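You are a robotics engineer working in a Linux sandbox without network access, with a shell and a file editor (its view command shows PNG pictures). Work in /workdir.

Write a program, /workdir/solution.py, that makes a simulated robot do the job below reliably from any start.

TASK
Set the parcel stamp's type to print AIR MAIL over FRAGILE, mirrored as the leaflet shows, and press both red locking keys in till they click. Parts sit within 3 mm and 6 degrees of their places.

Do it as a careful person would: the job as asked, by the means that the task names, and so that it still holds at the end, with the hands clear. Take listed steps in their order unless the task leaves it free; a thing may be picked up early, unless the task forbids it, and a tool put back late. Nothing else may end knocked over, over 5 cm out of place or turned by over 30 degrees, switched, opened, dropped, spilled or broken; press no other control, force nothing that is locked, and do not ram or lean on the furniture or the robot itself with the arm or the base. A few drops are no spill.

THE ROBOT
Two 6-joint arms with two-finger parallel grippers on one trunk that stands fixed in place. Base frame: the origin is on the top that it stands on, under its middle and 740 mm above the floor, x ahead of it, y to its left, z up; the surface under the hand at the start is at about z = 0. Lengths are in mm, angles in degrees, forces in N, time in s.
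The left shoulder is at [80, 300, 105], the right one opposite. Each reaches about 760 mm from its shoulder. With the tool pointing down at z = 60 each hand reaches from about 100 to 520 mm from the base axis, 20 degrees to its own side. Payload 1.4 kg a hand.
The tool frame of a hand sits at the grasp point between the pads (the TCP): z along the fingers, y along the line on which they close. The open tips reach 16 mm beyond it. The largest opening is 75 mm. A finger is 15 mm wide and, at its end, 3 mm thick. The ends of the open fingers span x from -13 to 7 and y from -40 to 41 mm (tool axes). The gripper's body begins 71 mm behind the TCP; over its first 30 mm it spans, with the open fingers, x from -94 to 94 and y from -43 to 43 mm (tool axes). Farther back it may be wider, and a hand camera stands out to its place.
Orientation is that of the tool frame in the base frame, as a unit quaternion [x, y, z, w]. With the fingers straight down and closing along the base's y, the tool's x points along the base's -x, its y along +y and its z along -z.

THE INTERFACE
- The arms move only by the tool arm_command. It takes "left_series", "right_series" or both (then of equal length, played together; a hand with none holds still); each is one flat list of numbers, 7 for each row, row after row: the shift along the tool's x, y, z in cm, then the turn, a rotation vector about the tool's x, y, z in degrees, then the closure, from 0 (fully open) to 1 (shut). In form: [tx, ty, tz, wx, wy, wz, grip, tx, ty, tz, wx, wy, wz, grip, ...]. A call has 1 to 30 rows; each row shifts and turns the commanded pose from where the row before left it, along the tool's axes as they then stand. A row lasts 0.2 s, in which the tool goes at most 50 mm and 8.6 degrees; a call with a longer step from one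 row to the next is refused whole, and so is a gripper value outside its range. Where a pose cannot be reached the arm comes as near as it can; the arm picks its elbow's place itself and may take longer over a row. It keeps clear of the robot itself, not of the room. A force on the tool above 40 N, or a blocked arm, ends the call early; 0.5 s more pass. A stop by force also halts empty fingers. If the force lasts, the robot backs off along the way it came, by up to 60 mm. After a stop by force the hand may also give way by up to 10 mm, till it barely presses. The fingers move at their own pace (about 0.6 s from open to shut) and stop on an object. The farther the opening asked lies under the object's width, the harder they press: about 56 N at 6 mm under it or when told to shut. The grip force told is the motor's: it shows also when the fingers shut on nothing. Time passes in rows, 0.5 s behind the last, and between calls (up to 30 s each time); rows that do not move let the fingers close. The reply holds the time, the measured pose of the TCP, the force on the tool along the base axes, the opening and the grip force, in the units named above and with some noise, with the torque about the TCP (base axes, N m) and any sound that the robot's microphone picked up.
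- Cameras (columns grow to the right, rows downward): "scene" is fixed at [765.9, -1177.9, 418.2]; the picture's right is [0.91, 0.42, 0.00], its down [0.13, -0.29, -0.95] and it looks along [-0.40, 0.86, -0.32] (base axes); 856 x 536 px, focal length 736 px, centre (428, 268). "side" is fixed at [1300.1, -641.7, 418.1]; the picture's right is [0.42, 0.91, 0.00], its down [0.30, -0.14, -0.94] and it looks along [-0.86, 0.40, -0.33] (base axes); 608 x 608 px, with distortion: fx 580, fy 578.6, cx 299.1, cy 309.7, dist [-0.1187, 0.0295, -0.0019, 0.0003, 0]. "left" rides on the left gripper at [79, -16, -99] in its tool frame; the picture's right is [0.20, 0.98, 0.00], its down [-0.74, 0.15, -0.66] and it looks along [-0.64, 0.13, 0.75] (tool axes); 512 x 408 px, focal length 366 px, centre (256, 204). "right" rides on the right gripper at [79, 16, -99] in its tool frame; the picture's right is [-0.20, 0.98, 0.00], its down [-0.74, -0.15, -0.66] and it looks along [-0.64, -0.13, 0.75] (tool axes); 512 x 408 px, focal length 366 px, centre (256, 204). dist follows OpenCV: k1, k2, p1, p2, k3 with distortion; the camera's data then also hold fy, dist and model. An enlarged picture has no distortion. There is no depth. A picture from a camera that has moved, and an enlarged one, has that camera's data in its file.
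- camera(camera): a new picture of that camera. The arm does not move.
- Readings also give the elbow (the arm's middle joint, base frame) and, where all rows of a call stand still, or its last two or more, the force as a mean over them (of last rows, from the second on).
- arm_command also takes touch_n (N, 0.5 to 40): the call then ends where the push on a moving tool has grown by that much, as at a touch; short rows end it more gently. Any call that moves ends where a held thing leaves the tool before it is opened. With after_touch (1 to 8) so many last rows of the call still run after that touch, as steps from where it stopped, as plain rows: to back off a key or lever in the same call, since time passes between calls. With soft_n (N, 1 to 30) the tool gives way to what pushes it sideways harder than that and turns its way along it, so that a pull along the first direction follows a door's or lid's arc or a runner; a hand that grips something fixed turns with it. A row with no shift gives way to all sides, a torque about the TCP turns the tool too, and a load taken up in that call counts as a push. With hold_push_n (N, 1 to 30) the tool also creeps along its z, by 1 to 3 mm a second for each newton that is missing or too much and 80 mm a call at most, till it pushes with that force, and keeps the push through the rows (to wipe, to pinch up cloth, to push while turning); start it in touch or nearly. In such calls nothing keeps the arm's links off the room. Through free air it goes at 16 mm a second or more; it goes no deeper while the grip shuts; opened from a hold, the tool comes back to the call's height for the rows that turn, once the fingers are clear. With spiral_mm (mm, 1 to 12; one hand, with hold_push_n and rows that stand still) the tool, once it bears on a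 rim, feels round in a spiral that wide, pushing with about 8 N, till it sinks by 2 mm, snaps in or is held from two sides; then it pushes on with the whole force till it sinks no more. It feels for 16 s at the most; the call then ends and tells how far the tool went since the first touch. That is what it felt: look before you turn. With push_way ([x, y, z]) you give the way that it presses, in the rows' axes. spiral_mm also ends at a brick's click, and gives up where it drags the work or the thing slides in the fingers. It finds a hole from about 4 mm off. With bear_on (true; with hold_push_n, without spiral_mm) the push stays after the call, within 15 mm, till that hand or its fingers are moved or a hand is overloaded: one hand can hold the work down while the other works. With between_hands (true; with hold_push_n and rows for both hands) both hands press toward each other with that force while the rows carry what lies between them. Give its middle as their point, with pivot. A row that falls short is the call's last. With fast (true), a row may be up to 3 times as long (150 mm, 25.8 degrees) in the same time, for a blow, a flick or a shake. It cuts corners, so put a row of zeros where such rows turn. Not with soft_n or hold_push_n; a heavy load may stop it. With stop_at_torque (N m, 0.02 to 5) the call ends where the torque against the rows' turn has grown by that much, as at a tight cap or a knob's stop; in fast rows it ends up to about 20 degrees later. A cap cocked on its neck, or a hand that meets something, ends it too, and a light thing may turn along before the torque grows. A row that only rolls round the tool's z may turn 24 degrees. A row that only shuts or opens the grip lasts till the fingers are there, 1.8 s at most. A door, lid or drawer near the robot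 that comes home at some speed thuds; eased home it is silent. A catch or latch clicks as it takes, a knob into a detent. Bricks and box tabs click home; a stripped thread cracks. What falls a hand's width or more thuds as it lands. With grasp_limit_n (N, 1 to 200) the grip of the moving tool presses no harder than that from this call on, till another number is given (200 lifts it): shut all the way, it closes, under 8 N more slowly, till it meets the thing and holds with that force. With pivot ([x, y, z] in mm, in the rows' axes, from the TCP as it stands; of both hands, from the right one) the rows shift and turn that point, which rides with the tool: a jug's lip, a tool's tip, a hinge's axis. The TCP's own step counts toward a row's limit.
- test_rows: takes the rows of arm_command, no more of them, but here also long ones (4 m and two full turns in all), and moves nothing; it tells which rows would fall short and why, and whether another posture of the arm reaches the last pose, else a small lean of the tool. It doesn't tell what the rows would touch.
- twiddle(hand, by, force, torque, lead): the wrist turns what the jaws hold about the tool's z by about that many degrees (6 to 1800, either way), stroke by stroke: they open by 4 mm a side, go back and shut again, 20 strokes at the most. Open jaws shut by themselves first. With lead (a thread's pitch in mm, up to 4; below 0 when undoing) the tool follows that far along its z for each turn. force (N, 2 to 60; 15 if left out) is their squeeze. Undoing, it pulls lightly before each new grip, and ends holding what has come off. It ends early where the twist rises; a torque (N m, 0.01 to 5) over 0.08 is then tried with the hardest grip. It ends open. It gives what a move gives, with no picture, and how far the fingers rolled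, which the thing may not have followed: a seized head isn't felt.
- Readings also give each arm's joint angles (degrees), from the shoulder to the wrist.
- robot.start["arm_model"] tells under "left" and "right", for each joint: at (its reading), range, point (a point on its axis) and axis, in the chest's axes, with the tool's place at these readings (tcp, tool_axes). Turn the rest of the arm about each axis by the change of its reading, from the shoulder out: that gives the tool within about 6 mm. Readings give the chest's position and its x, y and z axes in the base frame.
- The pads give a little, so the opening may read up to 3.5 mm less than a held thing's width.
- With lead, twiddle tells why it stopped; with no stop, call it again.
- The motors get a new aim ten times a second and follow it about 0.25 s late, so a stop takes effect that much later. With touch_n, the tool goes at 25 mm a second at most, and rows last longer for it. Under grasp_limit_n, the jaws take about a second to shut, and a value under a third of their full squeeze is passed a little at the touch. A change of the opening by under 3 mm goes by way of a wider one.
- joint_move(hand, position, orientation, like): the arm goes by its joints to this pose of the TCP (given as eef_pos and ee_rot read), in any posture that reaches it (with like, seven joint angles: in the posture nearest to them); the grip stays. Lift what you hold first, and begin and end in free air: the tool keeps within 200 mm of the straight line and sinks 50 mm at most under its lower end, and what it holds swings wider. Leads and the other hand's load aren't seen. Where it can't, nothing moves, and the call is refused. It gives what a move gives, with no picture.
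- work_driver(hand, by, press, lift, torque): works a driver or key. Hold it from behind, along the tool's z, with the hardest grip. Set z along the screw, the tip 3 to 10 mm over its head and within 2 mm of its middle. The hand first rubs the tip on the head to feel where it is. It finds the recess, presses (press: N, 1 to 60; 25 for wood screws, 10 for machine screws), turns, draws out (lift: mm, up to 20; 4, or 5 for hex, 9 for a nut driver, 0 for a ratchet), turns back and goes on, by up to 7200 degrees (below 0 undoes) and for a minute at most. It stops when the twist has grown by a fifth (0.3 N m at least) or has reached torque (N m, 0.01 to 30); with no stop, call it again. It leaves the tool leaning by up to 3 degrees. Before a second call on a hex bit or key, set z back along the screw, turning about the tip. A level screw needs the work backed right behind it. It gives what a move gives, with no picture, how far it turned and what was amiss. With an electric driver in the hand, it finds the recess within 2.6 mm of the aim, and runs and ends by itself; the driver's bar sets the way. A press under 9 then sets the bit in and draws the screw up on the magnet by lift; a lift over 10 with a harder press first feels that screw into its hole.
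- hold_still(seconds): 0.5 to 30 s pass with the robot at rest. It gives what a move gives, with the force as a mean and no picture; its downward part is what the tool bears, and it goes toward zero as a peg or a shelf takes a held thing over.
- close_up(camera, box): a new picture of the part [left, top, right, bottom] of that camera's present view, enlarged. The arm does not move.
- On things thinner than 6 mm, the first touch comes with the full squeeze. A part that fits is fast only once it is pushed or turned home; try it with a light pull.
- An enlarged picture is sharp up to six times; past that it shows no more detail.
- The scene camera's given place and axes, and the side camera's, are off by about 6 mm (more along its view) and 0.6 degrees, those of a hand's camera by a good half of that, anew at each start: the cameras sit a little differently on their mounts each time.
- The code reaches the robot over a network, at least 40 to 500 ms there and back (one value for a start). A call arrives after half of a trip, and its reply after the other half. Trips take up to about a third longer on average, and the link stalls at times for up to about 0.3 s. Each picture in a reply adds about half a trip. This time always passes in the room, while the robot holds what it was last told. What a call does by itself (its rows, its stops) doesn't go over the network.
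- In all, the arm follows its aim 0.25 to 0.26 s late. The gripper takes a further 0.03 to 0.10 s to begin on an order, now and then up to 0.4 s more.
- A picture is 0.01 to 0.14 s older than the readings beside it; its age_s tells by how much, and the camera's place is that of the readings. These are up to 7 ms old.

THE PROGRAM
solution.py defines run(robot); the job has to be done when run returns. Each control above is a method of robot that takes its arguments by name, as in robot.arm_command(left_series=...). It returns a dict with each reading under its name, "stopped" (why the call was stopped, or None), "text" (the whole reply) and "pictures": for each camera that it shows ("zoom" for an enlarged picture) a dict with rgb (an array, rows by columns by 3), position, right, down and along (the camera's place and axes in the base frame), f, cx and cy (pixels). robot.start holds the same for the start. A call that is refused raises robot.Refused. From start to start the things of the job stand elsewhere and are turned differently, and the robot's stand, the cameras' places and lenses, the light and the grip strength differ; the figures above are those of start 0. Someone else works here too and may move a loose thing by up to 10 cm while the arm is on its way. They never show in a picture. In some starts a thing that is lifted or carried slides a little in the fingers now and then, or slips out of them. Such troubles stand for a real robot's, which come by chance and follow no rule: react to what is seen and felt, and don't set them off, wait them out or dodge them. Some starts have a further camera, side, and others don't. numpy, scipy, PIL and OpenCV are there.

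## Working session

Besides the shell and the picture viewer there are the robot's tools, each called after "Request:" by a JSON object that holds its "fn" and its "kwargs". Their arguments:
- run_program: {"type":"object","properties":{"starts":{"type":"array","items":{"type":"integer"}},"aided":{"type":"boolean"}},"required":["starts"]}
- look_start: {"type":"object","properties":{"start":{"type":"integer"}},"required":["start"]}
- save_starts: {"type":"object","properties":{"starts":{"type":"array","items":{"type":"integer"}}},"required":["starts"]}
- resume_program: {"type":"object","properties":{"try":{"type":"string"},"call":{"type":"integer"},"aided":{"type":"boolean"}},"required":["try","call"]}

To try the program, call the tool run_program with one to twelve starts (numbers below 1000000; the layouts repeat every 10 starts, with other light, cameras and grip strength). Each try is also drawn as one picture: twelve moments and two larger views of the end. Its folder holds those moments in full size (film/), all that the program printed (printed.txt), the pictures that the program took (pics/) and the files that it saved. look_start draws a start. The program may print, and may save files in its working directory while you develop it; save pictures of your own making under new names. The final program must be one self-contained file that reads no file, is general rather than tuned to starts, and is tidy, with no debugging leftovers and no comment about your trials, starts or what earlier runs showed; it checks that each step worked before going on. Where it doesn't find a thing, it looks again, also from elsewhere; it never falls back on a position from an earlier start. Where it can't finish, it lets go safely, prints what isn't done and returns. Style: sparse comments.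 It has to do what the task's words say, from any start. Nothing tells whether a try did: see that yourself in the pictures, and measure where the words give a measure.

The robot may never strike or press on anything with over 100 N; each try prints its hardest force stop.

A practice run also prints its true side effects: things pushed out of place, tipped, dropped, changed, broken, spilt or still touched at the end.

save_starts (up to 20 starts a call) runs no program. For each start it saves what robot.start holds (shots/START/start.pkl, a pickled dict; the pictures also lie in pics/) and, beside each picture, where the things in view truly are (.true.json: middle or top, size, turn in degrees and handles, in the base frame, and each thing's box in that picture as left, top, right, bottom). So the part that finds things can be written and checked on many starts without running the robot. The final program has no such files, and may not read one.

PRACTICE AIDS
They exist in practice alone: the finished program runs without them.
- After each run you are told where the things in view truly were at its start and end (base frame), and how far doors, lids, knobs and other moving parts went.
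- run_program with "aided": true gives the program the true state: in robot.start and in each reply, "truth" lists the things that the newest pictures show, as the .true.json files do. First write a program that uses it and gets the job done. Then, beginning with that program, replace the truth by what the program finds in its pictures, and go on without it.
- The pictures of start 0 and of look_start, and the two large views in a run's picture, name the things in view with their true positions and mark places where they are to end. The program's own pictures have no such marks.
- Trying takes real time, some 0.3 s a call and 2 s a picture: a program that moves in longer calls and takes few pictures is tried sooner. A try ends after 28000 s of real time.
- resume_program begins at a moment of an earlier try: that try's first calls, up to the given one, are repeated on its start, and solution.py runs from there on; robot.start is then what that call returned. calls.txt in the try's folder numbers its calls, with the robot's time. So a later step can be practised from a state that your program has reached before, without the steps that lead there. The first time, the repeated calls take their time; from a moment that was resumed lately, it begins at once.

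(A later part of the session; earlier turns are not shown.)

```bash
cd /workdir; cat src/p1*.py src/p2*.py src/p3*.py
```

```text
"""Sets a parcel stamp's type to AIR MAIL over FRAGILE and locks both rows, with the right arm."""
import contextlib
import copy
import itertools
import math

import cv2
import numpy as np
from scipy.optimize import least_squares
from scipy.spatial.transform import Rotation

norm = np.linalg.norm


# ---------------------------------------------------------------- geometry

def rot(vector):
    return cv2.Rodrigues(np.radians(np.asarray(vector, float)))[0]


def rotvec(R):
    return np.degrees(Rotation.from_matrix(R[:3, :3]).as_rotvec())


def rx(a):
    c, s = math.cos(math.radians(a)), math.sin(math.radians(a))
    return np.array([[1, 0, 0], [0, c, -s], [0, s, c]])


def ry(a):
    c, s = math.cos(math.radians(a)), math.sin(math.radians(a))
    return np.array([[c, 0, s], [0, 1, 0], [-s, 0, c]])


def rz(a):
    c, s = math.cos(math.radians(a)), math.sin(math.radians(a))
    return np.array([[c, -s, 0], [s, c, 0], [0, 0, 1]])


def pose(R=np.eye(3), p=(0, 0, 0)):
    T = np.eye(4)
    T[:3, :3], T[:3, 3] = R, p
    return T


def shift(x=0, y=0, z=0):
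    return pose(p=(x, y, z))


def inv(T):
    return pose(T[:3, :3].T, -T[:3, :3].T @ T[:3, 3])


def apply(T, points):
    return np.asarray(points, float) @ T[:3, :3].T + T[:3, 3]


def gap(A, B):
    """Distance and angle between two poses."""
    return norm(A[:3, 3] - B[:3, 3]), norm(rotvec(A[:3, :3].T @ B[:3, :3]))


def heading(v):
    return math.degrees(math.atan2(v[1], v[0]))


def wrap(angle, period=360):
    return (angle + period / 2) % period - period / 2


def corners(lo, hi):
    return np.array(list(itertools.product(*zip(lo, hi))), float)


# ---------------------------------------------------------------- the right arm's build

BASE = np.array([60., -300, 105])
LOW = np.array([-148., -88, 26, -88, 2, -118])  # the elbow is straight at 13.8, and unsteady near that
HIGH = np.array([173., 118, 175, 88, 178, 118])
DOWN = np.diag([-1., 1, -1])
UPPER_ARM, FOREARM, WRIST_DROP = 264, np.array([245., 0, 60]), 74
WRIST_TO_TCP = np.array([44, 0, 166.3])
FULL_OPENING = 75


def chain(q):
    """The tool's pose, and a point on each joint's axis with that axis."""
    yaw = rz(q[0])
    shoulder = BASE + 20 * yaw[:, 0]
    elbow = shoulder + yaw @ ry(q[1])[:, 2] * UPPER_ARM
    knuckle = elbow + yaw @ ry(q[1] + q[2] - 90) @ FOREARM
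    pitch = yaw @ ry(q[1] + q[2] + q[3] - 180)
    wrist = knuckle - WRIST_DROP * pitch[:, 2]
    R = pitch @ rx(90 - q[4]) @ rz(-q[5]) @ DOWN
    points = np.array([BASE, shoulder, elbow, knuckle, wrist, wrist])
    axes = np.array([yaw[:, 2], yaw[:, 1], yaw[:, 1], yaw[:, 1], -pitch[:, 0], R[:, 2]])
    return pose(R, wrist + R @ WRIST_TO_TCP), points, axes


def fk(q):
    return chain(q)[0]


def ik(T):
    """Joint angles for a pose; one out of reach gives angles out of range."""
    wrist = T[:3, 3] - T[:3, :3] @ WRIST_TO_TCP - BASE
    q0 = heading(wrist)
    R = rz(-q0) @ T[:3, :3] @ DOWN
    pitch = math.atan2(R[0, 2], R[2, 2])
    r = math.hypot(*wrist[:2]) - 20 + WRIST_DROP * math.sin(pitch)
    z = wrist[2] + WRIST_DROP * math.cos(pitch)

    def angle(a, b, opposite):
        return math.degrees(math.acos(min(1, max(-1, (a * a + b * b - opposite ** 2) / (2 * a * b)))))

    span, forearm = math.hypot(r, z), math.hypot(*FOREARM)
    q1 = heading((z, r)) - angle(UPPER_ARM, span, forearm)
    q2 = 180 - angle(UPPER_ARM, forearm, span) + heading(FOREARM[::2])
    lean = math.degrees(math.asin(min(1, max(-1, R[1, 2]))))
    return np.array([q0, q1, q2, math.degrees(pitch) + 180 - q1 - q2, 90 + lean, -heading((R[1, 1], R[1, 0]))])


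def polar(azimuth, radius, height, tilt=0, roll=0):
    """A tool pose about the arm's base; a positive tilt points the fingers outward."""
    turn = rz(azimuth)
    return pose(turn @ ry(-tilt) @ DOWN @ rz(roll), turn[:, 0] * radius + (*BASE[:2], height))


def finger_hulls(opening):
    tip = [(7, 0, 16), (7, 3, 16), (-4, 0, 16), (-4, 3, 16), (7, 0, -15), (7, 9, -15), (-33, 0, -15), (-33, 4, -15)]
    root = [(7, 0, -15), (7, 9, -15), (-33, 0, -15), (7, 0, -60), (7, 24, -45), (7, 27, -60),
            (-52, 0, -35), (-52, 12, -35), (-94, 0, -51), (-94, 25, -60)]
    return [(np.array(hull) + (0, opening / 2, 0)) * (1, side, 1) for hull in (tip, root) for side in (-1, 1)]


# ---------------------------------------------------------------- pictures and edge fitting

def camera_pose(picture):
    return pose(np.column_stack([picture[k] for k in ("right", "down", "along")]), picture["position"])


def sample(image, uv):
    flat = uv.reshape(-1, 2).astype(np.float32)
    grid = np.vstack([flat, np.zeros((-len(flat) % 1024, 2), np.float32)]).reshape(-1, 1024, 2)
    values = cv2.remap(image, grid, None, cv2.INTER_LINEAR).reshape(-1, *image.shape[2:])
    return values[:len(flat)].reshape(uv.shape[:-1] + image.shape[2:])


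class View:
    """A picture of the hand's camera; T is the camera's pose and `free` marks what nothing known hides."""

    def __init__(self, picture, opening):
        self.f, self.c = picture["f"], np.array([picture["cx"], picture["cy"]]) - .5
        self.told = self.T = camera_pose(picture)
        self.opening = opening
        self.log = np.log(cv2.GaussianBlur(picture["rgb"].astype(np.float32), (0, 0), .8) + 10)
        self.free = np.ones(self.log.shape[:2], np.uint8)
        self.screen = None  # boxes that may stand before what is fitted

    @property
    def eye(self):
        return self.T[:3, 3]

    def project(self, points):
        d = (points - self.eye) @ self.T[:3, :3]
        return self.c + self.f * d[..., :2] / np.maximum(d[..., 2:], 1)

    def on_level(self, uv, z):
        uv = (np.asarray(uv, float) - self.c) / self.f
        ray = np.concatenate([uv, np.ones_like(uv[..., :1])], -1) @ self.T[:3, :3].T
        return self.eye + ray * (z - self.eye[2]) / np.minimum(ray[..., 2:], -1e-3)

    def scale(self, point):
        """Pixels per mm at a point."""
        return self.f / max(1, (point - self.eye) @ self.T[:3, 2])

    def outline(self, points, grow=0):
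        """The mask of the convex hull of some points, grown by so many pixels."""
        mask = np.zeros_like(self.free)
        depth = (points - self.eye) @ self.T[:3, 2] - 10
        ahead, behind = points[depth > 0], points[depth <= 0]
        if len(ahead):
            share = (depth[depth > 0, None] / (depth[depth > 0, None] - depth[depth <= 0]))[..., None]
            cut = (ahead[:, None] + share * (behind - ahead[:, None])).reshape(-1, 3)
            hull = cv2.convexHull(self.project(np.vstack([ahead, cut])).round().astype(np.int32))
            cv2.fillPoly(mask, [hull], 1)
            if grow >= 1:
                cv2.polylines(mask, [hull], True, 1, int(2 * grow))
        return mask

    def hide(self, points, grow=0):
        self.free = self.free & (1 - self.outline(points, grow))

    def sees(self, points):
        return sample(self.free.astype(np.float32), self.project(points)) > .99

    def tint(self, white):
        """Redness, yellowness and brightness of each pixel, against the table's."""
        r, g, b = np.moveaxis(self.log - white, -1, 0)
        return r - g, g - b, g


def dots(edges, step):
    """Points along edges (start, end, way to the darker side if known), with their directions and dark sides."""
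    span = edges[:, 1] - edges[:, 0]
    counts = np.maximum(1, np.round(norm(span, axis=1) / step)).astype(int)
    index = np.repeat(np.arange(len(edges)), counts)
    share = np.concatenate([(np.arange(n) + .5) / n for n in counts])
    along = span / norm(span, axis=1, keepdims=True)
    return edges[index, 0] + share[:, None] * span[index], along[index], edges[index, 2]


def edge_normals(view, points, along, dark):
    uv = view.project(points)
    tangent = view.project(points + along) - uv
    normal = tangent[..., ::-1] * (1, -1) / (norm(tangent, axis=-1, keepdims=True) + 1e-9)
    return uv, normal, np.sign(((view.project(points + dark) - uv) * normal).sum(-1))


class EdgeMap:
    """How well a picture supports edges of given directions, within `slack` pixels."""

    def __init__(self, view, channel, slack, faint=.025):
        self.view = view
        gx, gy = (cv2.GaussianBlur(cv2.Sobel(channel, cv2.CV_32F, i, 1 - i) / 8, (0, 0), .7) for i in (1, 0))
        size = np.sqrt(gx ** 2 + gy ** 2 + faint ** 2)
        gx, gy = gx / size * view.free, gy / size * view.free
        kernel = np.ones((int(slack) | 1,) * 2, np.uint8)
        maps = [np.maximum(math.cos(a) * gx + math.sin(a) * gy, 0) ** 8 for a in np.arange(24) * math.pi / 12]
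        self.maps = np.array([cv2.GaussianBlur(cv2.dilate(m, kernel), (0, 0), slack / 2) for m in maps])

    def support(self, points, along, dark):
        uv, normal, sign = edge_normals(self.view, points, along, dark)
        way = np.round(np.arctan2(normal[..., 1], normal[..., 0]) * 12 / math.pi).astype(int) % 24
        last = np.array(self.view.free.shape[::-1]) - 1
        x, y = np.moveaxis(np.clip(uv.round(), 0, last).astype(int), -1, 0)
        seen = (self.view.free[y, x] > 0) & (x > 0) & (y > 0) & (x < last[0]) & (y < last[1])
        strength = np.maximum(self.maps[way, y, x] * (sign <= 0), self.maps[(way + 12) % 24, y, x] * (sign >= 0))
        return strength * seen, seen


def find_edges(view, points, along, dark, reach, colour=None):
    """For each model point: the nearest good edge across it, its normal, its weight, and whether it is in sight.

    With a colour map, an edge that has a dark side is one where that colour ends, whatever the brightness does."""
    uv, normal, sign = edge_normals(view, points, along, dark)
    steps = np.arange(-math.ceil(reach) - 1, math.ceil(reach) + 1.1, .5)
    tangent = normal[:, ::-1] * (-1, 1)
    strip = (uv[:, None, None] + steps[:, None, None] * normal[:, None, None]
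             + np.linspace(-3, 3, 5)[:, None] * tangent[:, None, None])
    profile = sample(view.log, strip).mean(2)
    seen = sample(view.free.astype(np.float32), strip).min(2) > .99
    change = profile[:, 2:] - profile[:, :-2]
    rise = change.sum(2)
    if colour is not None:
        rise = np.gradient(sample(colour, strip).mean(2), axis=1)[:, 1:-1] + .01 * sign[:, None]
        change[sign != 0] = 2.5 * (change - change.mean(2, keepdims=True))[sign != 0]
    size = norm(change, axis=2) * (seen[:, 2:] & seen[:, :-2])
    left, mid, right, steps = size[:, :-2], size[:, 1:-1], size[:, 2:], steps[2:-2]
    peak = (mid >= left) & (mid > right) & (left * right > 0) & (rise[:, 1:-1] * sign[:, None] <= 0)
    best = (peak * mid / (mid + .1) * np.exp(-(steps / reach) ** 2)).argmax(1)
    left, mid, right, peak = (a[np.arange(len(best)), best] for a in (left, mid, right, peak))
    offset = steps[best] + peak * .25 * (right - left) / np.maximum(2 * mid - left - right, 1e-6)
    seen = seen[:, seen.shape[1] // 2]
    if view.screen:
        seen = seen & ~view.screen.screens(view.eye, points)
    return uv + offset[:, None] * normal, normal, seen * peak * mid ** 2 / (mid ** 2 + .035 ** 2), seen


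class Fit:
    """Moves a model's pose T until its edges lie on a picture's. `doubt` is how far T may be off (mm, degrees)."""

    def __init__(self, view, T, model, reaches, step, doubt, axes=np.eye(3), near=1., colour=None):
        self.view, prior = view, T
        frame = np.kron(np.eye(2), axes)
        stiffness = frame @ np.diag(1 / np.square(doubt)) @ frame.T
        for reach in reaches:
            local, along, dark = dots(model(apply(inv(T), view.eye)), step)
            found, normal, weight, seen = find_edges(
                view, apply(T, local), along @ T[:3, :3].T, dark @ T[:3, :3].T, reach, colour)
            for _ in range(3):
                points = apply(T, local)
                uv = view.project(points)
                miss = ((found - uv) * normal).sum(1)
                slope = np.stack([((view.project(points + e) - uv) * normal).sum(1) for e in np.eye(3) / 100], 1) * 100
                J = np.hstack([slope, np.radians(np.cross(points - T[:3, 3], slope))])
                trust = weight / (near ** 2 * (1 + (miss / (.3 * reach + .2)) ** 2) ** 2)
                self.information = J.T @ (J * trust[:, None])
                move = np.linalg.solve(self.information + stiffness, J.T @ (trust * miss) + stiffness @ twist(T, prior))
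                T = pose(rot(move[3:]) @ T[:3, :3], T[:3, 3] + move[:3])
        self.T, self.along, self.seen, self.local = T, along, seen, local
        self.hits = weight * (abs(miss) < near)

    def quality(self, which=True):
        return (self.hits * which).sum() / max(1, (self.seen & which).sum())


def twist(A, B):
    return np.r_[B[:3, 3] - A[:3, 3], rotvec(B[:3, :3] @ A[:3, :3].T)]


def table_colour(views):
    """The commonest colour that is not wood."""
    pixels = np.vstack([view.log[view.free > 0][::23] for view in views])
    redness = pixels[:, 0] - pixels[:, 2]
    return np.median(pixels[redness < np.percentile(redness, 20) + .25], 0)
```

```bash
cd /workdir; cat src/p4*.py src/p5*.py
```

```text
# ---------------------------------------------------------------- the stamp and the leaflet

# The stamp's frame lies in the middle of its top: x along the rows, y toward the long row.
STAMP_TOP, STAMP_HALF = 76, (85.3, 40)
CHANNEL_DEPTH, CHANNEL_WIDTH = 8, 20.8
CHAMFERS = (2, 1.2)  # of the middle rail and the outer ones
CHANNELS = ((20, 72.6), (-20, 64.4))  # middle line, half length
STAMP_BOXES = (((-85.5, -40, -20), (85.5, 40, 0)), ((-99, -53, -STAMP_TOP), (99, 53, -10)))
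LEAFLET_HALF, LEAFLET_HEIGHT, LEAFLET_LEAN = 210, 300, 60
UNKNOWN = (0, 0, 0)


def stamp_edges(eye):
    (length, width), edges = STAMP_HALF, []
    for s in (-1, 1):
        edges += [((-length, s * width, 0), (length, s * width, 0), UNKNOWN),
                  ((s * length, -width, 0), (s * length, width, 0), UNKNOWN)]
        for middle, half in CHANNELS:
            y = middle + s * CHANNEL_WIDTH / 2
            for a, b, inward in np.array([((-half, y, 0), (half, y, 0), (0, -s, 0)),
                                          ((s * half, middle - 9, 0), (s * half, middle + 9, 0), (-s, 0, 0))]):
                edges.append((a, b, inward))
                if (eye - a) @ inward > .25 * eye[2]:
                    trim, floor = 3 * (b - a) / norm(b - a), (0, 0, -CHANNEL_DEPTH)
                    edges.append((a + trim + floor, b - trim + floor, -inward))
    return np.array(edges, float)


def rail_edges(eye):
    """The stamp as it shows from close by, where the chamfers of its rails stand out."""
    (length, width), edges = STAMP_HALF, []
    walls = [(middle + s * CHANNEL_WIDTH / 2, -s, half) for middle, half in CHANNELS for s in (-1, 1)]
    for y, way, half in walls + [(s * width, s, length) for s in (-1, 1)]:
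        chamfer = CHAMFERS[abs(y) > 20]
        lines = [(y - way * chamfer, 0, way)]
        if (eye[1] - y) * way > -.6 * eye[2]:
            lines.append((y, -chamfer, way * ((eye[1] - y) * way > 0 and half < length)))
        edges += [((-half, y, z), (half, y, z), (0, dark, 0)) for y, z, dark in lines]
    ends = stamp_edges(eye)
    return np.vstack([edges, ends[ends[:, 0, 0] == ends[:, 1, 0]]])


def fit_rails(view, T, parts):
    """The best close fit near a pose of the stamp and the parts set in it."""
    px = view.scale(view.on_level(np.array(view.free.shape[::-1]) / 2, STAMP_TOP))
    plates = [(*apply(part.T, [(x, side * 10.1, 10.9) for x in (-7, 7)]), (0, side, 0))
              for part in parts if part.kind in STROKES for side in (-1, 1)]
    points, along, dark = dots(np.vstack([rail_edges(apply(inv(T), view.eye))] + [[plate] for plate in plates]), 2.5)
    edges = np.stack([points - along, points + along, dark], 1)
    if parts:
        boxes = Boxes([(part.T, -part.size / 2 - (2, .5, 0), part.size / 2 + (2, .5, 0)) for part in parts])
        edges = edges[~boxes.screens(apply(inv(T), view.eye), points)]
    fits = [Fit(view, T @ shift(0, y, z), lambda eye: edges, [max(2, px * mm) for mm in (1.5, 1, .7, .5)], 2.5,
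                (1.2, 2, 1, .2, .2, .6), T[:3, :3], max(1, .35 * px))
            for y, z in itertools.product((0, -1.6, 1.6, -3.2, 3.2), (0, -2.5, 2.5))]
    return max(fits, key=lambda fit: fit.hits.sum() * (1 - norm(apply(inv(T), fit.T[:3, 3])[::2]) ** 2 / 400))


def stamp_merit(fit):
    across = abs(fit.along[:, 1]) > .5
    return ((fit.hits - .4 * fit.seen) * (1 + 2 * across)).sum()


def fully_seen(fit):
    across = abs(fit.along[:, 1]) > .5
    return fit.quality() > .65 and fit.quality(across) > .7 and fit.seen.mean() > .6 and fit.seen[across].mean() > .5


def wood_patch(view, white):
    """Pixels of the largest dark brown patch."""
    red, yellow, _ = view.tint(white)
    wood = ((red > .2) & (red < .9) & (yellow > 0) & (yellow < red)).astype(np.uint8) & view.free
    count, labels, stats, _ = cv2.connectedComponentsWithStats(cv2.morphologyEx(wood, cv2.MORPH_OPEN, np.ones((5, 5))))
    if count < 2:
        return np.zeros((0, 2), int)
    return np.argwhere(labels == 1 + stats[1:, cv2.CC_STAT_AREA].argmax())[:, ::-1]


def grain_heading(view, patch):
    """The heading of the edges in a patch on the stamp's top, modulo 90 degrees."""
    gx, gy = (cv2.Sobel(view.log[..., 1], cv2.CV_32F, i, 1 - i)[patch[:, 1], patch[:, 0]] for i in (1, 0))
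    size = np.hypot(gx, gy) + 1e-6
    way = view.on_level(patch + np.c_[-gy, gx] / size[:, None], STAMP_TOP) - view.on_level(patch, STAMP_TOP)
    return np.degrees(np.angle(np.minimum(size, .5) ** 2 @ np.exp(4j * np.arctan2(way[:, 1], way[:, 0])))) / 4


def search_stamp(view, guesses, span):
    """The best fit of the empty stamp within `span` mm of some guessed poses."""
    support, tries = EdgeMap(view, view.log.sum(2) * .6, 5).support, []
    grid = np.array(list(itertools.product(np.arange(-span, span + 1, 3.5), np.arange(-span, span + 1, 3.), [0])))
    for T in guesses:
        points, along, dark = (a @ T[:3, :3].T for a in dots(stamp_edges(apply(inv(T), view.eye)), 14))
        for farther in (.93, .965, 1, 1.035, 1.07):
            places = view.eye + (apply(T, grid) - view.eye) * farther
            strength, seen = support(places[:, None] + points, along, dark)
            score = (strength - .3 * seen).sum(1)
            tries.append((score.max(), pose(T[:3, :3], places[score.argmax()])))
    tries.sort(key=lambda t: -t[0])
    fits = [Fit(view, T, stamp_edges, (8, 6, 4, 3, 2, 2), 4, [30] * 3 + [10] * 3) for _, T in tries[:2 + len(guesses)]]
    return max(fits, key=stamp_merit)


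def leaflet_corners():
    """In the frame at the middle of its lower edge, x along that edge and y away from the reader."""
    up = rx(LEAFLET_LEAN)[:, 1] * LEAFLET_HEIGHT
    return np.array([(s * LEAFLET_HALF, 0, 2) + h * up for s, h in ((-1, 0), (1, 0), (1, 1), (-1, 1))])


def search_leaflet(views, stamp):
    """The leaflet's pose and the share of its outline that the pictures confirm."""
    a, b, c, d = leaflet_corners()
    outline = np.array([(a, b, (0, -1, 0)), (b, c, (1, 0, 0)), (c, d, UNKNOWN), (d, a, (-1, 0, 0))], float)
    maps = [EdgeMap(view, view.log[..., 0], 5, .02) for view in views]

    def rate(poses, edges):
        poses = np.array(poses)
        turned = [np.einsum("hij,nj->hni", poses[:, :3, :3], part) for part in dots(edges, 20)]
        turned[0] += poses[:, None, :3, 3]
        strength, seen = np.sum([m.support(*turned) for m in maps], 0).sum(2)
        return strength - .25 * seen, strength / np.maximum(seen, 30)

    ground = stamp @ shift(z=-STAMP_TOP)
    lines = [ground @ pose(rz(turn)) @ shift(y=depth) for turn in np.arange(-36, 37, 1.5) for depth in range(80, 420, 4)]
    score, _ = rate(lines, outline[:1])
    poses = [lines[i] @ shift(x) for i in np.argsort(-score)[:25] for x in range(-320, 321, 4)]
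    score, _ = rate(poses, outline)
    poses = [poses[score.argmax()] @ pose(rz(turn), (x, y, 0))
             for turn in (-1, -.5, 0, .5, 1) for x in range(-6, 7, 2) for y in range(-4, 5, 2)]
    score, share = rate(poses, outline)
    return poses[score.argmax()], share[score.argmax()]


# ---------------------------------------------------------------- from the arm's readings to its true pose

def finger_tips(views):
    """Pixels of the two fingertips, from many pictures in which only the fingers stay dark; None if unclear."""
    lightest = np.exp(np.percentile([view.log[..., 0] for view in views], 85, axis=0))
    dark = lightest < .6 * np.median(lightest[300:340, 100:150]) + .4 * np.median(lightest[:90])
    labels = cv2.connectedComponents(dark.astype(np.uint8))[1]
    tips = []
    for (left, right), root in (((110, 210), (320, 130)), ((320, 410), (300, 450))):
        rows, columns = np.nonzero(labels[:, left:right] == labels[root])
        if not dark[root] or not 100 < rows.min() < 210:
            return None
        top = rows <= rows.min() + 4
        tips.append((left + columns[top].mean(), rows[top].mean()))
    return np.array(tips)


class Calibration:
    """The joints' offsets, the camera's seat on the hand, and the stamp's place."""

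    SPREAD = np.array([3] * 5 + [.35] * 3 + [2.5] * 3)

    def __init__(self, told_mount):
        self.told_mount = told_mount
        self.adopt(np.zeros(len(self.SPREAD)))

    def adopt(self, x):
        self.x, self.offsets = x, np.r_[0, x[:5]]
        self.mount = self.told_mount @ pose(rot(x[5:8]), x[8:11])

    def true(self, told):
        return fk(ik(told) + self.offsets)

    def camera(self, view):
        return self.true(view.told @ inv(self.told_mount)) @ self.mount

    def solve(self, fits, tips=None):
        """Adjusts itself to fits of the stamp from many postures; gives the stamp's pose and each fit's misfit."""
        floor = np.diag(np.square([.5] * 3 + [.15] * 3))
        weights = [np.linalg.inv(np.linalg.cholesky(np.linalg.inv(fit.information) / 4 + floor)) for fit in fits]
        angles = [ik(fit.view.told @ inv(self.told_mount)) for fit in fits]
        view = fits[0].view

        def stamp_of(x):
            return pose(rz(x[-1]), (x[-3], x[-2], STAMP_TOP))

        def misfits(x):
            self.adopt(x[:-3])
            misses = [weight @ twist(fit.T, fit.view.T @ inv(fk(q + self.offsets) @ self.mount) @ stamp_of(x))
                      for fit, weight, q in zip(fits, weights, angles)]
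            if tips is not None:
                points = [(5.2, .8 + side * (view.opening / 2 + 2), 15.3) for side in (-1, 1)]
                misses.append((view.project(apply(view.T @ inv(self.mount), points)) - tips).ravel() / .7)
            return np.concatenate(misses + [x[:-3] / self.SPREAD])

        first = self.camera(view) @ inv(view.T) @ fits[0].T
        start = np.r_[self.x, first[:2, 3], heading(first[:, 0])]
        x = least_squares(misfits, start, loss="soft_l1", f_scale=2, max_nfev=30, ftol=1e-4).x
        return stamp_of(x), norm(misfits(x)[:6 * len(fits)].reshape(-1, 6), axis=1)


# ---------------------------------------------------------------- type blocks and keys

# A part's frame lies in the middle of its body: x along the row, y toward its letter's head, z out of its face.
KEY, BLANK = "key", "blank"
TYPE_SIZE, KEY_SIZE, LETTER_RISE = np.array([16., 20, 21]), np.array([14., 20, 20]), 2
HALO = .1  # a part's colour seems to reach this far beyond it
BEVEL, PLATE = [(-.3, 0), (0, -.3)], [(0, -.3), (-.35, .35)]  # profiles of edges
TYPE_FOOT, KEY_FOOT = [(-1, 0), (0, -1.5)], [(-1.4, 0), (0, -2.3)]
SPINE, BOWL = [(1, -1), (1, 1)], [(1, 1), (-.2, 1), (-.8, .78), (-1, .45), (-.8, .13), (-.2, -.05), (1, -.05)]
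STROKES = {  # mirrored, as on the type; T, Y and P are spares
    "A": [[(-1.04, -1), (0, 1), (1.04, -1)], [(-.7, -.38), (.7, -.38)]],
    "E": [[(-.92, 1), (.92, 1), (.92, -1), (-.92, -1)], [(.92, 0), (-.5, 0)]],
    "F": [[(-.92, 1), (.92, 1), (.92, -1)], [(.92, 0), (-.5, 0)]],
    "G": [[(-.9, .52), (-.55, .87), (0, 1), (.55, .87), (.93, .45), (1.04, 0), (.93, -.45), (.55, -.87), (0, -1),
           (-.55, -.87), (-.95, -.5), (-.95, -.12), (-.1, -.12)]],
    "I": [[(0, -1), (0, 1)]],
    "L": [[(-.92, -1), (.92, -1), (.92, 1)]],
    "M": [[(1.16, -1), (1.16, 1), (0, -.4), (-1.16, 1), (-1.16, -1)]],
    "P": [SPINE, BOWL],
    "R": [SPINE, BOWL, [(0, -.05), (-1, -1)]],
    "T": [[(0, -1), (0, 1)], [(-1.1, 1), (1.1, 1)]],
    "Y": [[(0, -1), (0, 0)], [(-1.05, 1), (0, 0), (1.05, 1)]]}
LETTER_HALF, STROKE_WIDTH = np.array([4.5, 6.6]), 2


def size_of(kind):
    return KEY_SIZE if kind == KEY else TYPE_SIZE


def face_corners(size, axis, side):
    return np.roll([(side, -1, -1), (side, 1, -1), (side, 1, 1), (side, -1, 1)], axis, 1) * size / 2


def facing_sides(size, eye, least=0.):
    return [(axis, side) for axis in range(3) for side in (-1, 1) if side * eye[axis] - size[axis] / 2 > least * norm(eye)]


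def foot_of(size):
    return KEY_FOOT if size is KEY_SIZE else TYPE_FOOT


def cuboid_edges(size, lettered):
    profiles = {(2, -1): foot_of(size), (2, 1): PLATE if lettered else BEVEL}

    def edges(eye):
        wide, found = facing_sides(size, eye, .08 if size is KEY_SIZE else 0), []  # a key's gloss hides grazed faces
        for first, second in itertools.combinations(itertools.product(range(3), (-1, 1)), 2):
            (a, s), (b, t), shown = first, second, [first in wide, second in wide]
            if a == b or not any(shown):
                continue
            across = np.eye(3)[[a, b]] * [[s], [t]]
            corner = across.sum(0) * (size / 2 + HALO)
            sight = across @ (eye - corner) / norm(across @ (eye - corner))
            profile = np.array(profiles.get(second, BEVEL))
            outward = sight[::-1] * np.where(shown, -1, 1)
            offset, bare = profile[(profile @ outward).argmax()], across[1 - shown.index(True)]
            if lettered and second == (2, 1) and shown[1]:
                if sight[0] < -.55:
                    continue  # the letter stands out over this edge
                offset, bare = ((-.3, 0), across[1]) if sight[0] > .15 else (offset, UNKNOWN)
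            elif all(shown):
                if abs(sight).min() < .2 or second == (2, -1):
                    continue
                offset, bare = profile.mean(0), UNKNOWN
            along = np.eye(3)[3 - a - b] * (size / 2 - 1.5)
            found.append((corner + offset @ across - along, corner + offset @ across + along, bare))
        return np.array(found, float)
    return edges


def part_colours(view, white):
    """How much each pixel looks like a block's bare side, and like a key."""
    red, yellow, _ = view.tint(white)
    tan = np.clip((yellow - .07) / .08, 0, 1) * np.clip((.6 * yellow + .08 - red) / .06, 0, 1)
    return tan, np.clip((red - abs(yellow) - .3) / .15, 0, 1)


def turned_faces(faces, turn):
    return {(int(abs(turn[axis]).argmax()), int(side * turn[axis].sum())) for axis, side in faces}


class Part:
    """A block or key. `kind` is None for a block that has shown no letter; `bare` holds the faces seen without one."""

    def __init__(self, kind, T):
        self.kind, self.T, self.bare = kind, T, set()
        self.setbacks = self.looks = 0

    @property
    def size(self):
        return size_of(self.kind)

    @property
    def place(self):
        return self.T[:3, 3]

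    @property
    def bottom(self):
        return self.place[2] - abs(self.T[2, :3]) @ self.size / 2

    def at(self, T):
        return Part(self.kind, T)

    def box(self):
        return self.T, -self.size / 2, self.size / 2 + (0, 0, 0 if self.kind in (KEY, BLANK) else LETTER_RISE)

    def corners(self):
        return apply(self.T, corners(*self.box()[1:]))

    def frames(self):
        """The poses in which the part is just the same."""
        return [self.T @ pose(rz(turn)) for turn in ((0, 180) if self.kind in (KEY, BLANK, "I") else (0,))]

    def unseen_faces(self):
        """The normals of the faces that may still bear a letter, the most upward first."""
        faces = [side * self.T[:3, axis] for axis in (1, 2) for side in (-1, 1) if (axis, side) not in self.bare]
        return np.array(sorted(faces, key=lambda normal: -normal[2])).reshape(-1, 3)

    def face_toward(self, way):
        """Takes that side for its face which looks most nearly this way."""
        turn = max((rx(roll).round() for roll in (0, 90, 180, 270)), key=lambda R: way @ self.T[:3, :3] @ R[:, 2])
        self.T, self.bare = self.T @ pose(turn), turned_faces(self.bare, turn)

    def adopt(self, reading):
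        """Takes over a new reading, and keeps what is known of hidden faces if it lies as before."""
        turn = (reading.T[:3, :3].T @ self.T[:3, :3]).round()
        same = abs(turn[0, 0]) == 1 and norm(turn @ turn.T - np.eye(3)) < .1
        shown = turned_faces(reading.bare, turn)
        if reading.kind in (None, KEY) and same and (self.kind in (None, BLANK, KEY) or (2, 1) not in shown):
            self.T, self.bare = reading.T @ pose(turn), self.bare | shown
        else:
            self.kind, self.T, self.bare = reading.kind, reading.T, reading.bare


def paint(canvas, uv, value):
    cv2.fillConvexPoly(canvas, (uv * 16).round().astype(np.int32), value, shift=4)


def colour_pattern(uv_of, shape, size, eye, lettered):
    """Weights that reward a part's colour on its bare faces and count it against the letter's face and the rim."""
    pattern = np.zeros(shape, np.float32)
    paint(pattern, cv2.convexHull(uv_of(corners(-size / 2 - 1.5, size / 2 + 1.5)).astype(np.float32))[:, 0], -.5)
    for face in facing_sides(size, eye):
        paint(pattern, uv_of(face_corners(size, *face)), -1 if lettered and face == (2, 1) else 2)
    return pattern


def rough_poses(view, colour, seed, level, is_key, reach):
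    """Poses (with whether a letter shows) of a part resting at some level near a point, by its colour alone."""
    size, fine, half = size_of(KEY if is_key else None), 1.7, 36
    middle = view.project(seed)
    seed = view.on_level(middle, level + 10)
    ratio, span = view.scale(seed) / fine, half + int(reach * fine)
    grid = middle + np.moveaxis(np.mgrid[-span:span + 1, -span:span + 1][::-1], 0, -1) * ratio
    patch = .5 + sample(cv2.GaussianBlur((colour - .5) * view.free, (0, 0), ratio / 2), grid)
    rests = [(np.eye(3), False, 180), (ry(90), False, 90 if is_key else 180)]
    if not is_key:
        rests += [(rx(90), False, 180), (np.eye(3), True, 180), (ry(90), True, 360), (rx(90), True, 360)]
    found = []
    for rest, lettered, period in rests:
        tries = []
        for turn in np.arange(0, period, 7.5):
            T = pose(rz(turn) @ rest, seed)
            eye = apply(inv(T), view.eye)
            if lettered and (2, 1) not in facing_sides(size, eye):
                continue
            pattern = colour_pattern(lambda points: half + (view.project(apply(T, points)) - middle) / ratio,
                                     (2 * half + 1,) * 2, size, eye, lettered)
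            _, score, _, at = cv2.minMaxLoc(cv2.matchTemplate(patch, pattern, cv2.TM_CCORR) - float((pattern == 2).sum()))
            T[:3, 3] = view.on_level(middle + (np.array(at) + half - span) * ratio, level + abs(rest[2]) @ size / 2)
            tries.append((score, turn, T))
        tries.sort(key=lambda t: -t[0])
        others = [t for t in tries if abs(wrap(t[1] - tries[0][1], period)) > 25]
        found += [(score, T, lettered) for score, _, T in tries[:1] + others[:1]]
    best = max(score for score, _, _ in found)
    return [(T, lettered) for score, T, lettered in found if score > max(0, .7 * best - 30)]


def colour_match(view, colour, T, size, lettered):
    pattern = colour_pattern(lambda points: view.project(apply(T, points)), colour.shape, size,
                             apply(inv(T), view.eye), lettered) * view.free
    bare = (pattern == 2).sum()
    return ((pattern * colour).sum() - bare) / (bare + 15 * view.scale(T[:3, 3]) ** 2)


def spill(view, colour, T, size):
    """How much of a part's colour lies in a ring around it."""
    points, px = apply(T, corners(-size / 2, size / 2)), view.scale(T[:3, 3])
    ring = (view.outline(points, 6 * px) - view.outline(points, 2 * px)) * view.free
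    return (colour * ring).sum() / max(1, ring.sum())


def face_picture(view, T):
    """The brightness of a block's face at the letter's height, four pixels to the mm, x to the right and y up."""
    y, x = np.mgrid[9.5:-9.6:-.25, -7.5:7.6:.25]
    return sample(view.log[..., 1], view.project(apply(T, np.dstack([x, y, 0 * x + TYPE_SIZE[2] / 2 + LETTER_RISE / 2]))))


def fit_cuboid(view, colour, T, size, lettered, doubt=(8, 8, 5, .6, .6, 8), axes=np.eye(3)):
    px = view.scale(T[:3, 3])
    return Fit(view, T, cuboid_edges(size, lettered), [max(2.5, px * mm) for mm in (2.5, 1.6, 1.1, .8, .7)], 1.2,
               doubt, axes, max(1, .3 * px), cv2.GaussianBlur(colour, (0, 0), 1.5))


def read_letter(view, T):
    """The letter on a block's face and the block's pose with y toward the letter's head; None if unclear."""
    face = np.exp(face_picture(view, T))
    eye = apply(inv(T), view.eye) - (0, 0, TYPE_SIZE[2] / 2)
    sweep = np.clip(eye[:2] / max(eye[2], 1), -3, 3) * LETTER_RISE / 2
    readings = []
    for letter, strokes in STROKES.items():
        for way in (1,) if letter == "I" else (1, -1):
            drawn = np.ones((71, 55), np.float32)
            for stroke, along in itertools.product(strokes, np.linspace(-1, 1, 5)):
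                uv = (way * np.array(stroke) * LETTER_HALF + along * sweep) * (4, -4) + (27, 35)
                cv2.polylines(drawn, [(uv * 16).round().astype(np.int32)], False, 0, int(4 * STROKE_WIDTH), shift=4)
            match = cv2.matchTemplate(face, cv2.GaussianBlur(drawn, (0, 0), 1.2), cv2.TM_CCOEFF_NORMED).max()
            readings.append((match, letter, way))
    (best, letter, way), (second, _, _) = sorted(readings)[:-3:-1]
    ink, ground = np.percentile(face[8:-8, 8:-8], (8, 92))
    in_sight = view.sees(apply(T, face_corners(TYPE_SIZE * (.7, .8, 1), 2, 1))).all() and eye[2] > .35 * norm(eye)
    if in_sight and best > .78 and best - second > .05 and ink < .6 * ground:
        return letter, T @ pose(rz(90 - 90 * way))
    return None


def read_part(view, white, seed, level, is_key, reach=12):
    """The part that best explains a close-up near a point, or None."""
    colour, size = part_colours(view, white)[is_key], size_of(KEY if is_key else None)
    best, found = 1.15, None
    for T, lettered in rough_poses(view, colour, seed, level, is_key, reach):
        fit = fit_cuboid(view, colour, T, size, lettered)
        if fit.quality() < .8 and level > 3:  # it may rest on a rib or a rail
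            tilted = fit_cuboid(view, colour, T, size, lettered, (8, 8, 5, 8, 8, 8))
            fit = tilted if tilted.quality() > max(.75, fit.quality() + .15) else fit
        letter = read_letter(view, fit.T) if lettered else None
        score = fit.quality() + colour_match(view, colour, fit.T, size, lettered) + (.25 if letter else -.1 * lettered)
        if score > best and fit.seen.mean() > .6 and (letter or fit.quality() - spill(view, colour, fit.T, size) > .55):
            best, found = score, Part(*letter or (KEY if is_key else None, fit.T))
            for face in facing_sides(size, apply(inv(found.T), view.eye), .25):
                points = apply(found.T, face_corners(size - 4 * (1 - np.eye(3)[face[0]]), *face))
                points = np.vstack([points, (points + points.mean(0)) / 2, points.mean(0)])
                if (sample(colour * view.free, view.project(points)) > .5).mean() > .8:
                    found.bare.add(face)
    return found


def find_foot(view, white, part):
    """The pose of a key or a blank, rolled so that its chamfered foot lies where the picture shows it."""
    colour, px = cv2.GaussianBlur(part_colours(view, white)[part.kind == KEY], (0, 0), 1.5), view.scale(part.place)

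    def merit(T):
        fit = Fit(view, T, cuboid_edges(part.size, False), [max(2.5, px * mm) for mm in (2, 1.4, 1, .7, .5)], 1.2,
                  (4, 4, 4, 1, 1, 3), near=max(.7, .15 * px), colour=colour)
        return fit.quality() + .08 * (T is part.T) - .1 * (T[2, 2] < -.5)

    return max([part.T] + [part.T @ pose(rx(roll)) for roll in (90, 180, 270)], key=merit)


def fit_held(view, white, part):
    """The pose of a part between the fingers, in the tool's frame, and how well that explains the picture."""
    colour, lettered, best = part_colours(view, white)[part.kind == KEY], part.kind in STROKES, (0, part.T)
    axes = view.hand[:3, :3] @ ry(heading(-view.hand[2, 2::-2]))  # z the way in which it may have slid
    clear = copy.copy(view)
    clear.free = np.ones_like(view.free)
    clear.screen = Boxes([(view.hand @ shift(y=side * (view.opening / 2 + 5)), (-33, -5.3, -60), (7.3, 5.3, 17))
                          for side in (-1, 1)])
    for slide, pitch in sorted(itertools.product((0, -4, 4, -8, 8), (0, -16, 16)), key=np.count_nonzero):
        T = shift(*slide * axes[:, 2]) @ view.hand @ pose(ry(pitch) @ part.T[:3, :3], part.place * (1, 0, 1))
        fit = fit_cuboid(clear, colour, T, part.size, lettered, (.8, .5, 5, .3, 2, .3), axes)
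        score = fit.quality() + colour_match(view, colour, fit.T, part.size, lettered)
        if score > best[0] + .1:
            best = score, inv(view.hand) @ fit.T
        if score > 1.65:
            break
    return best[::-1]
```

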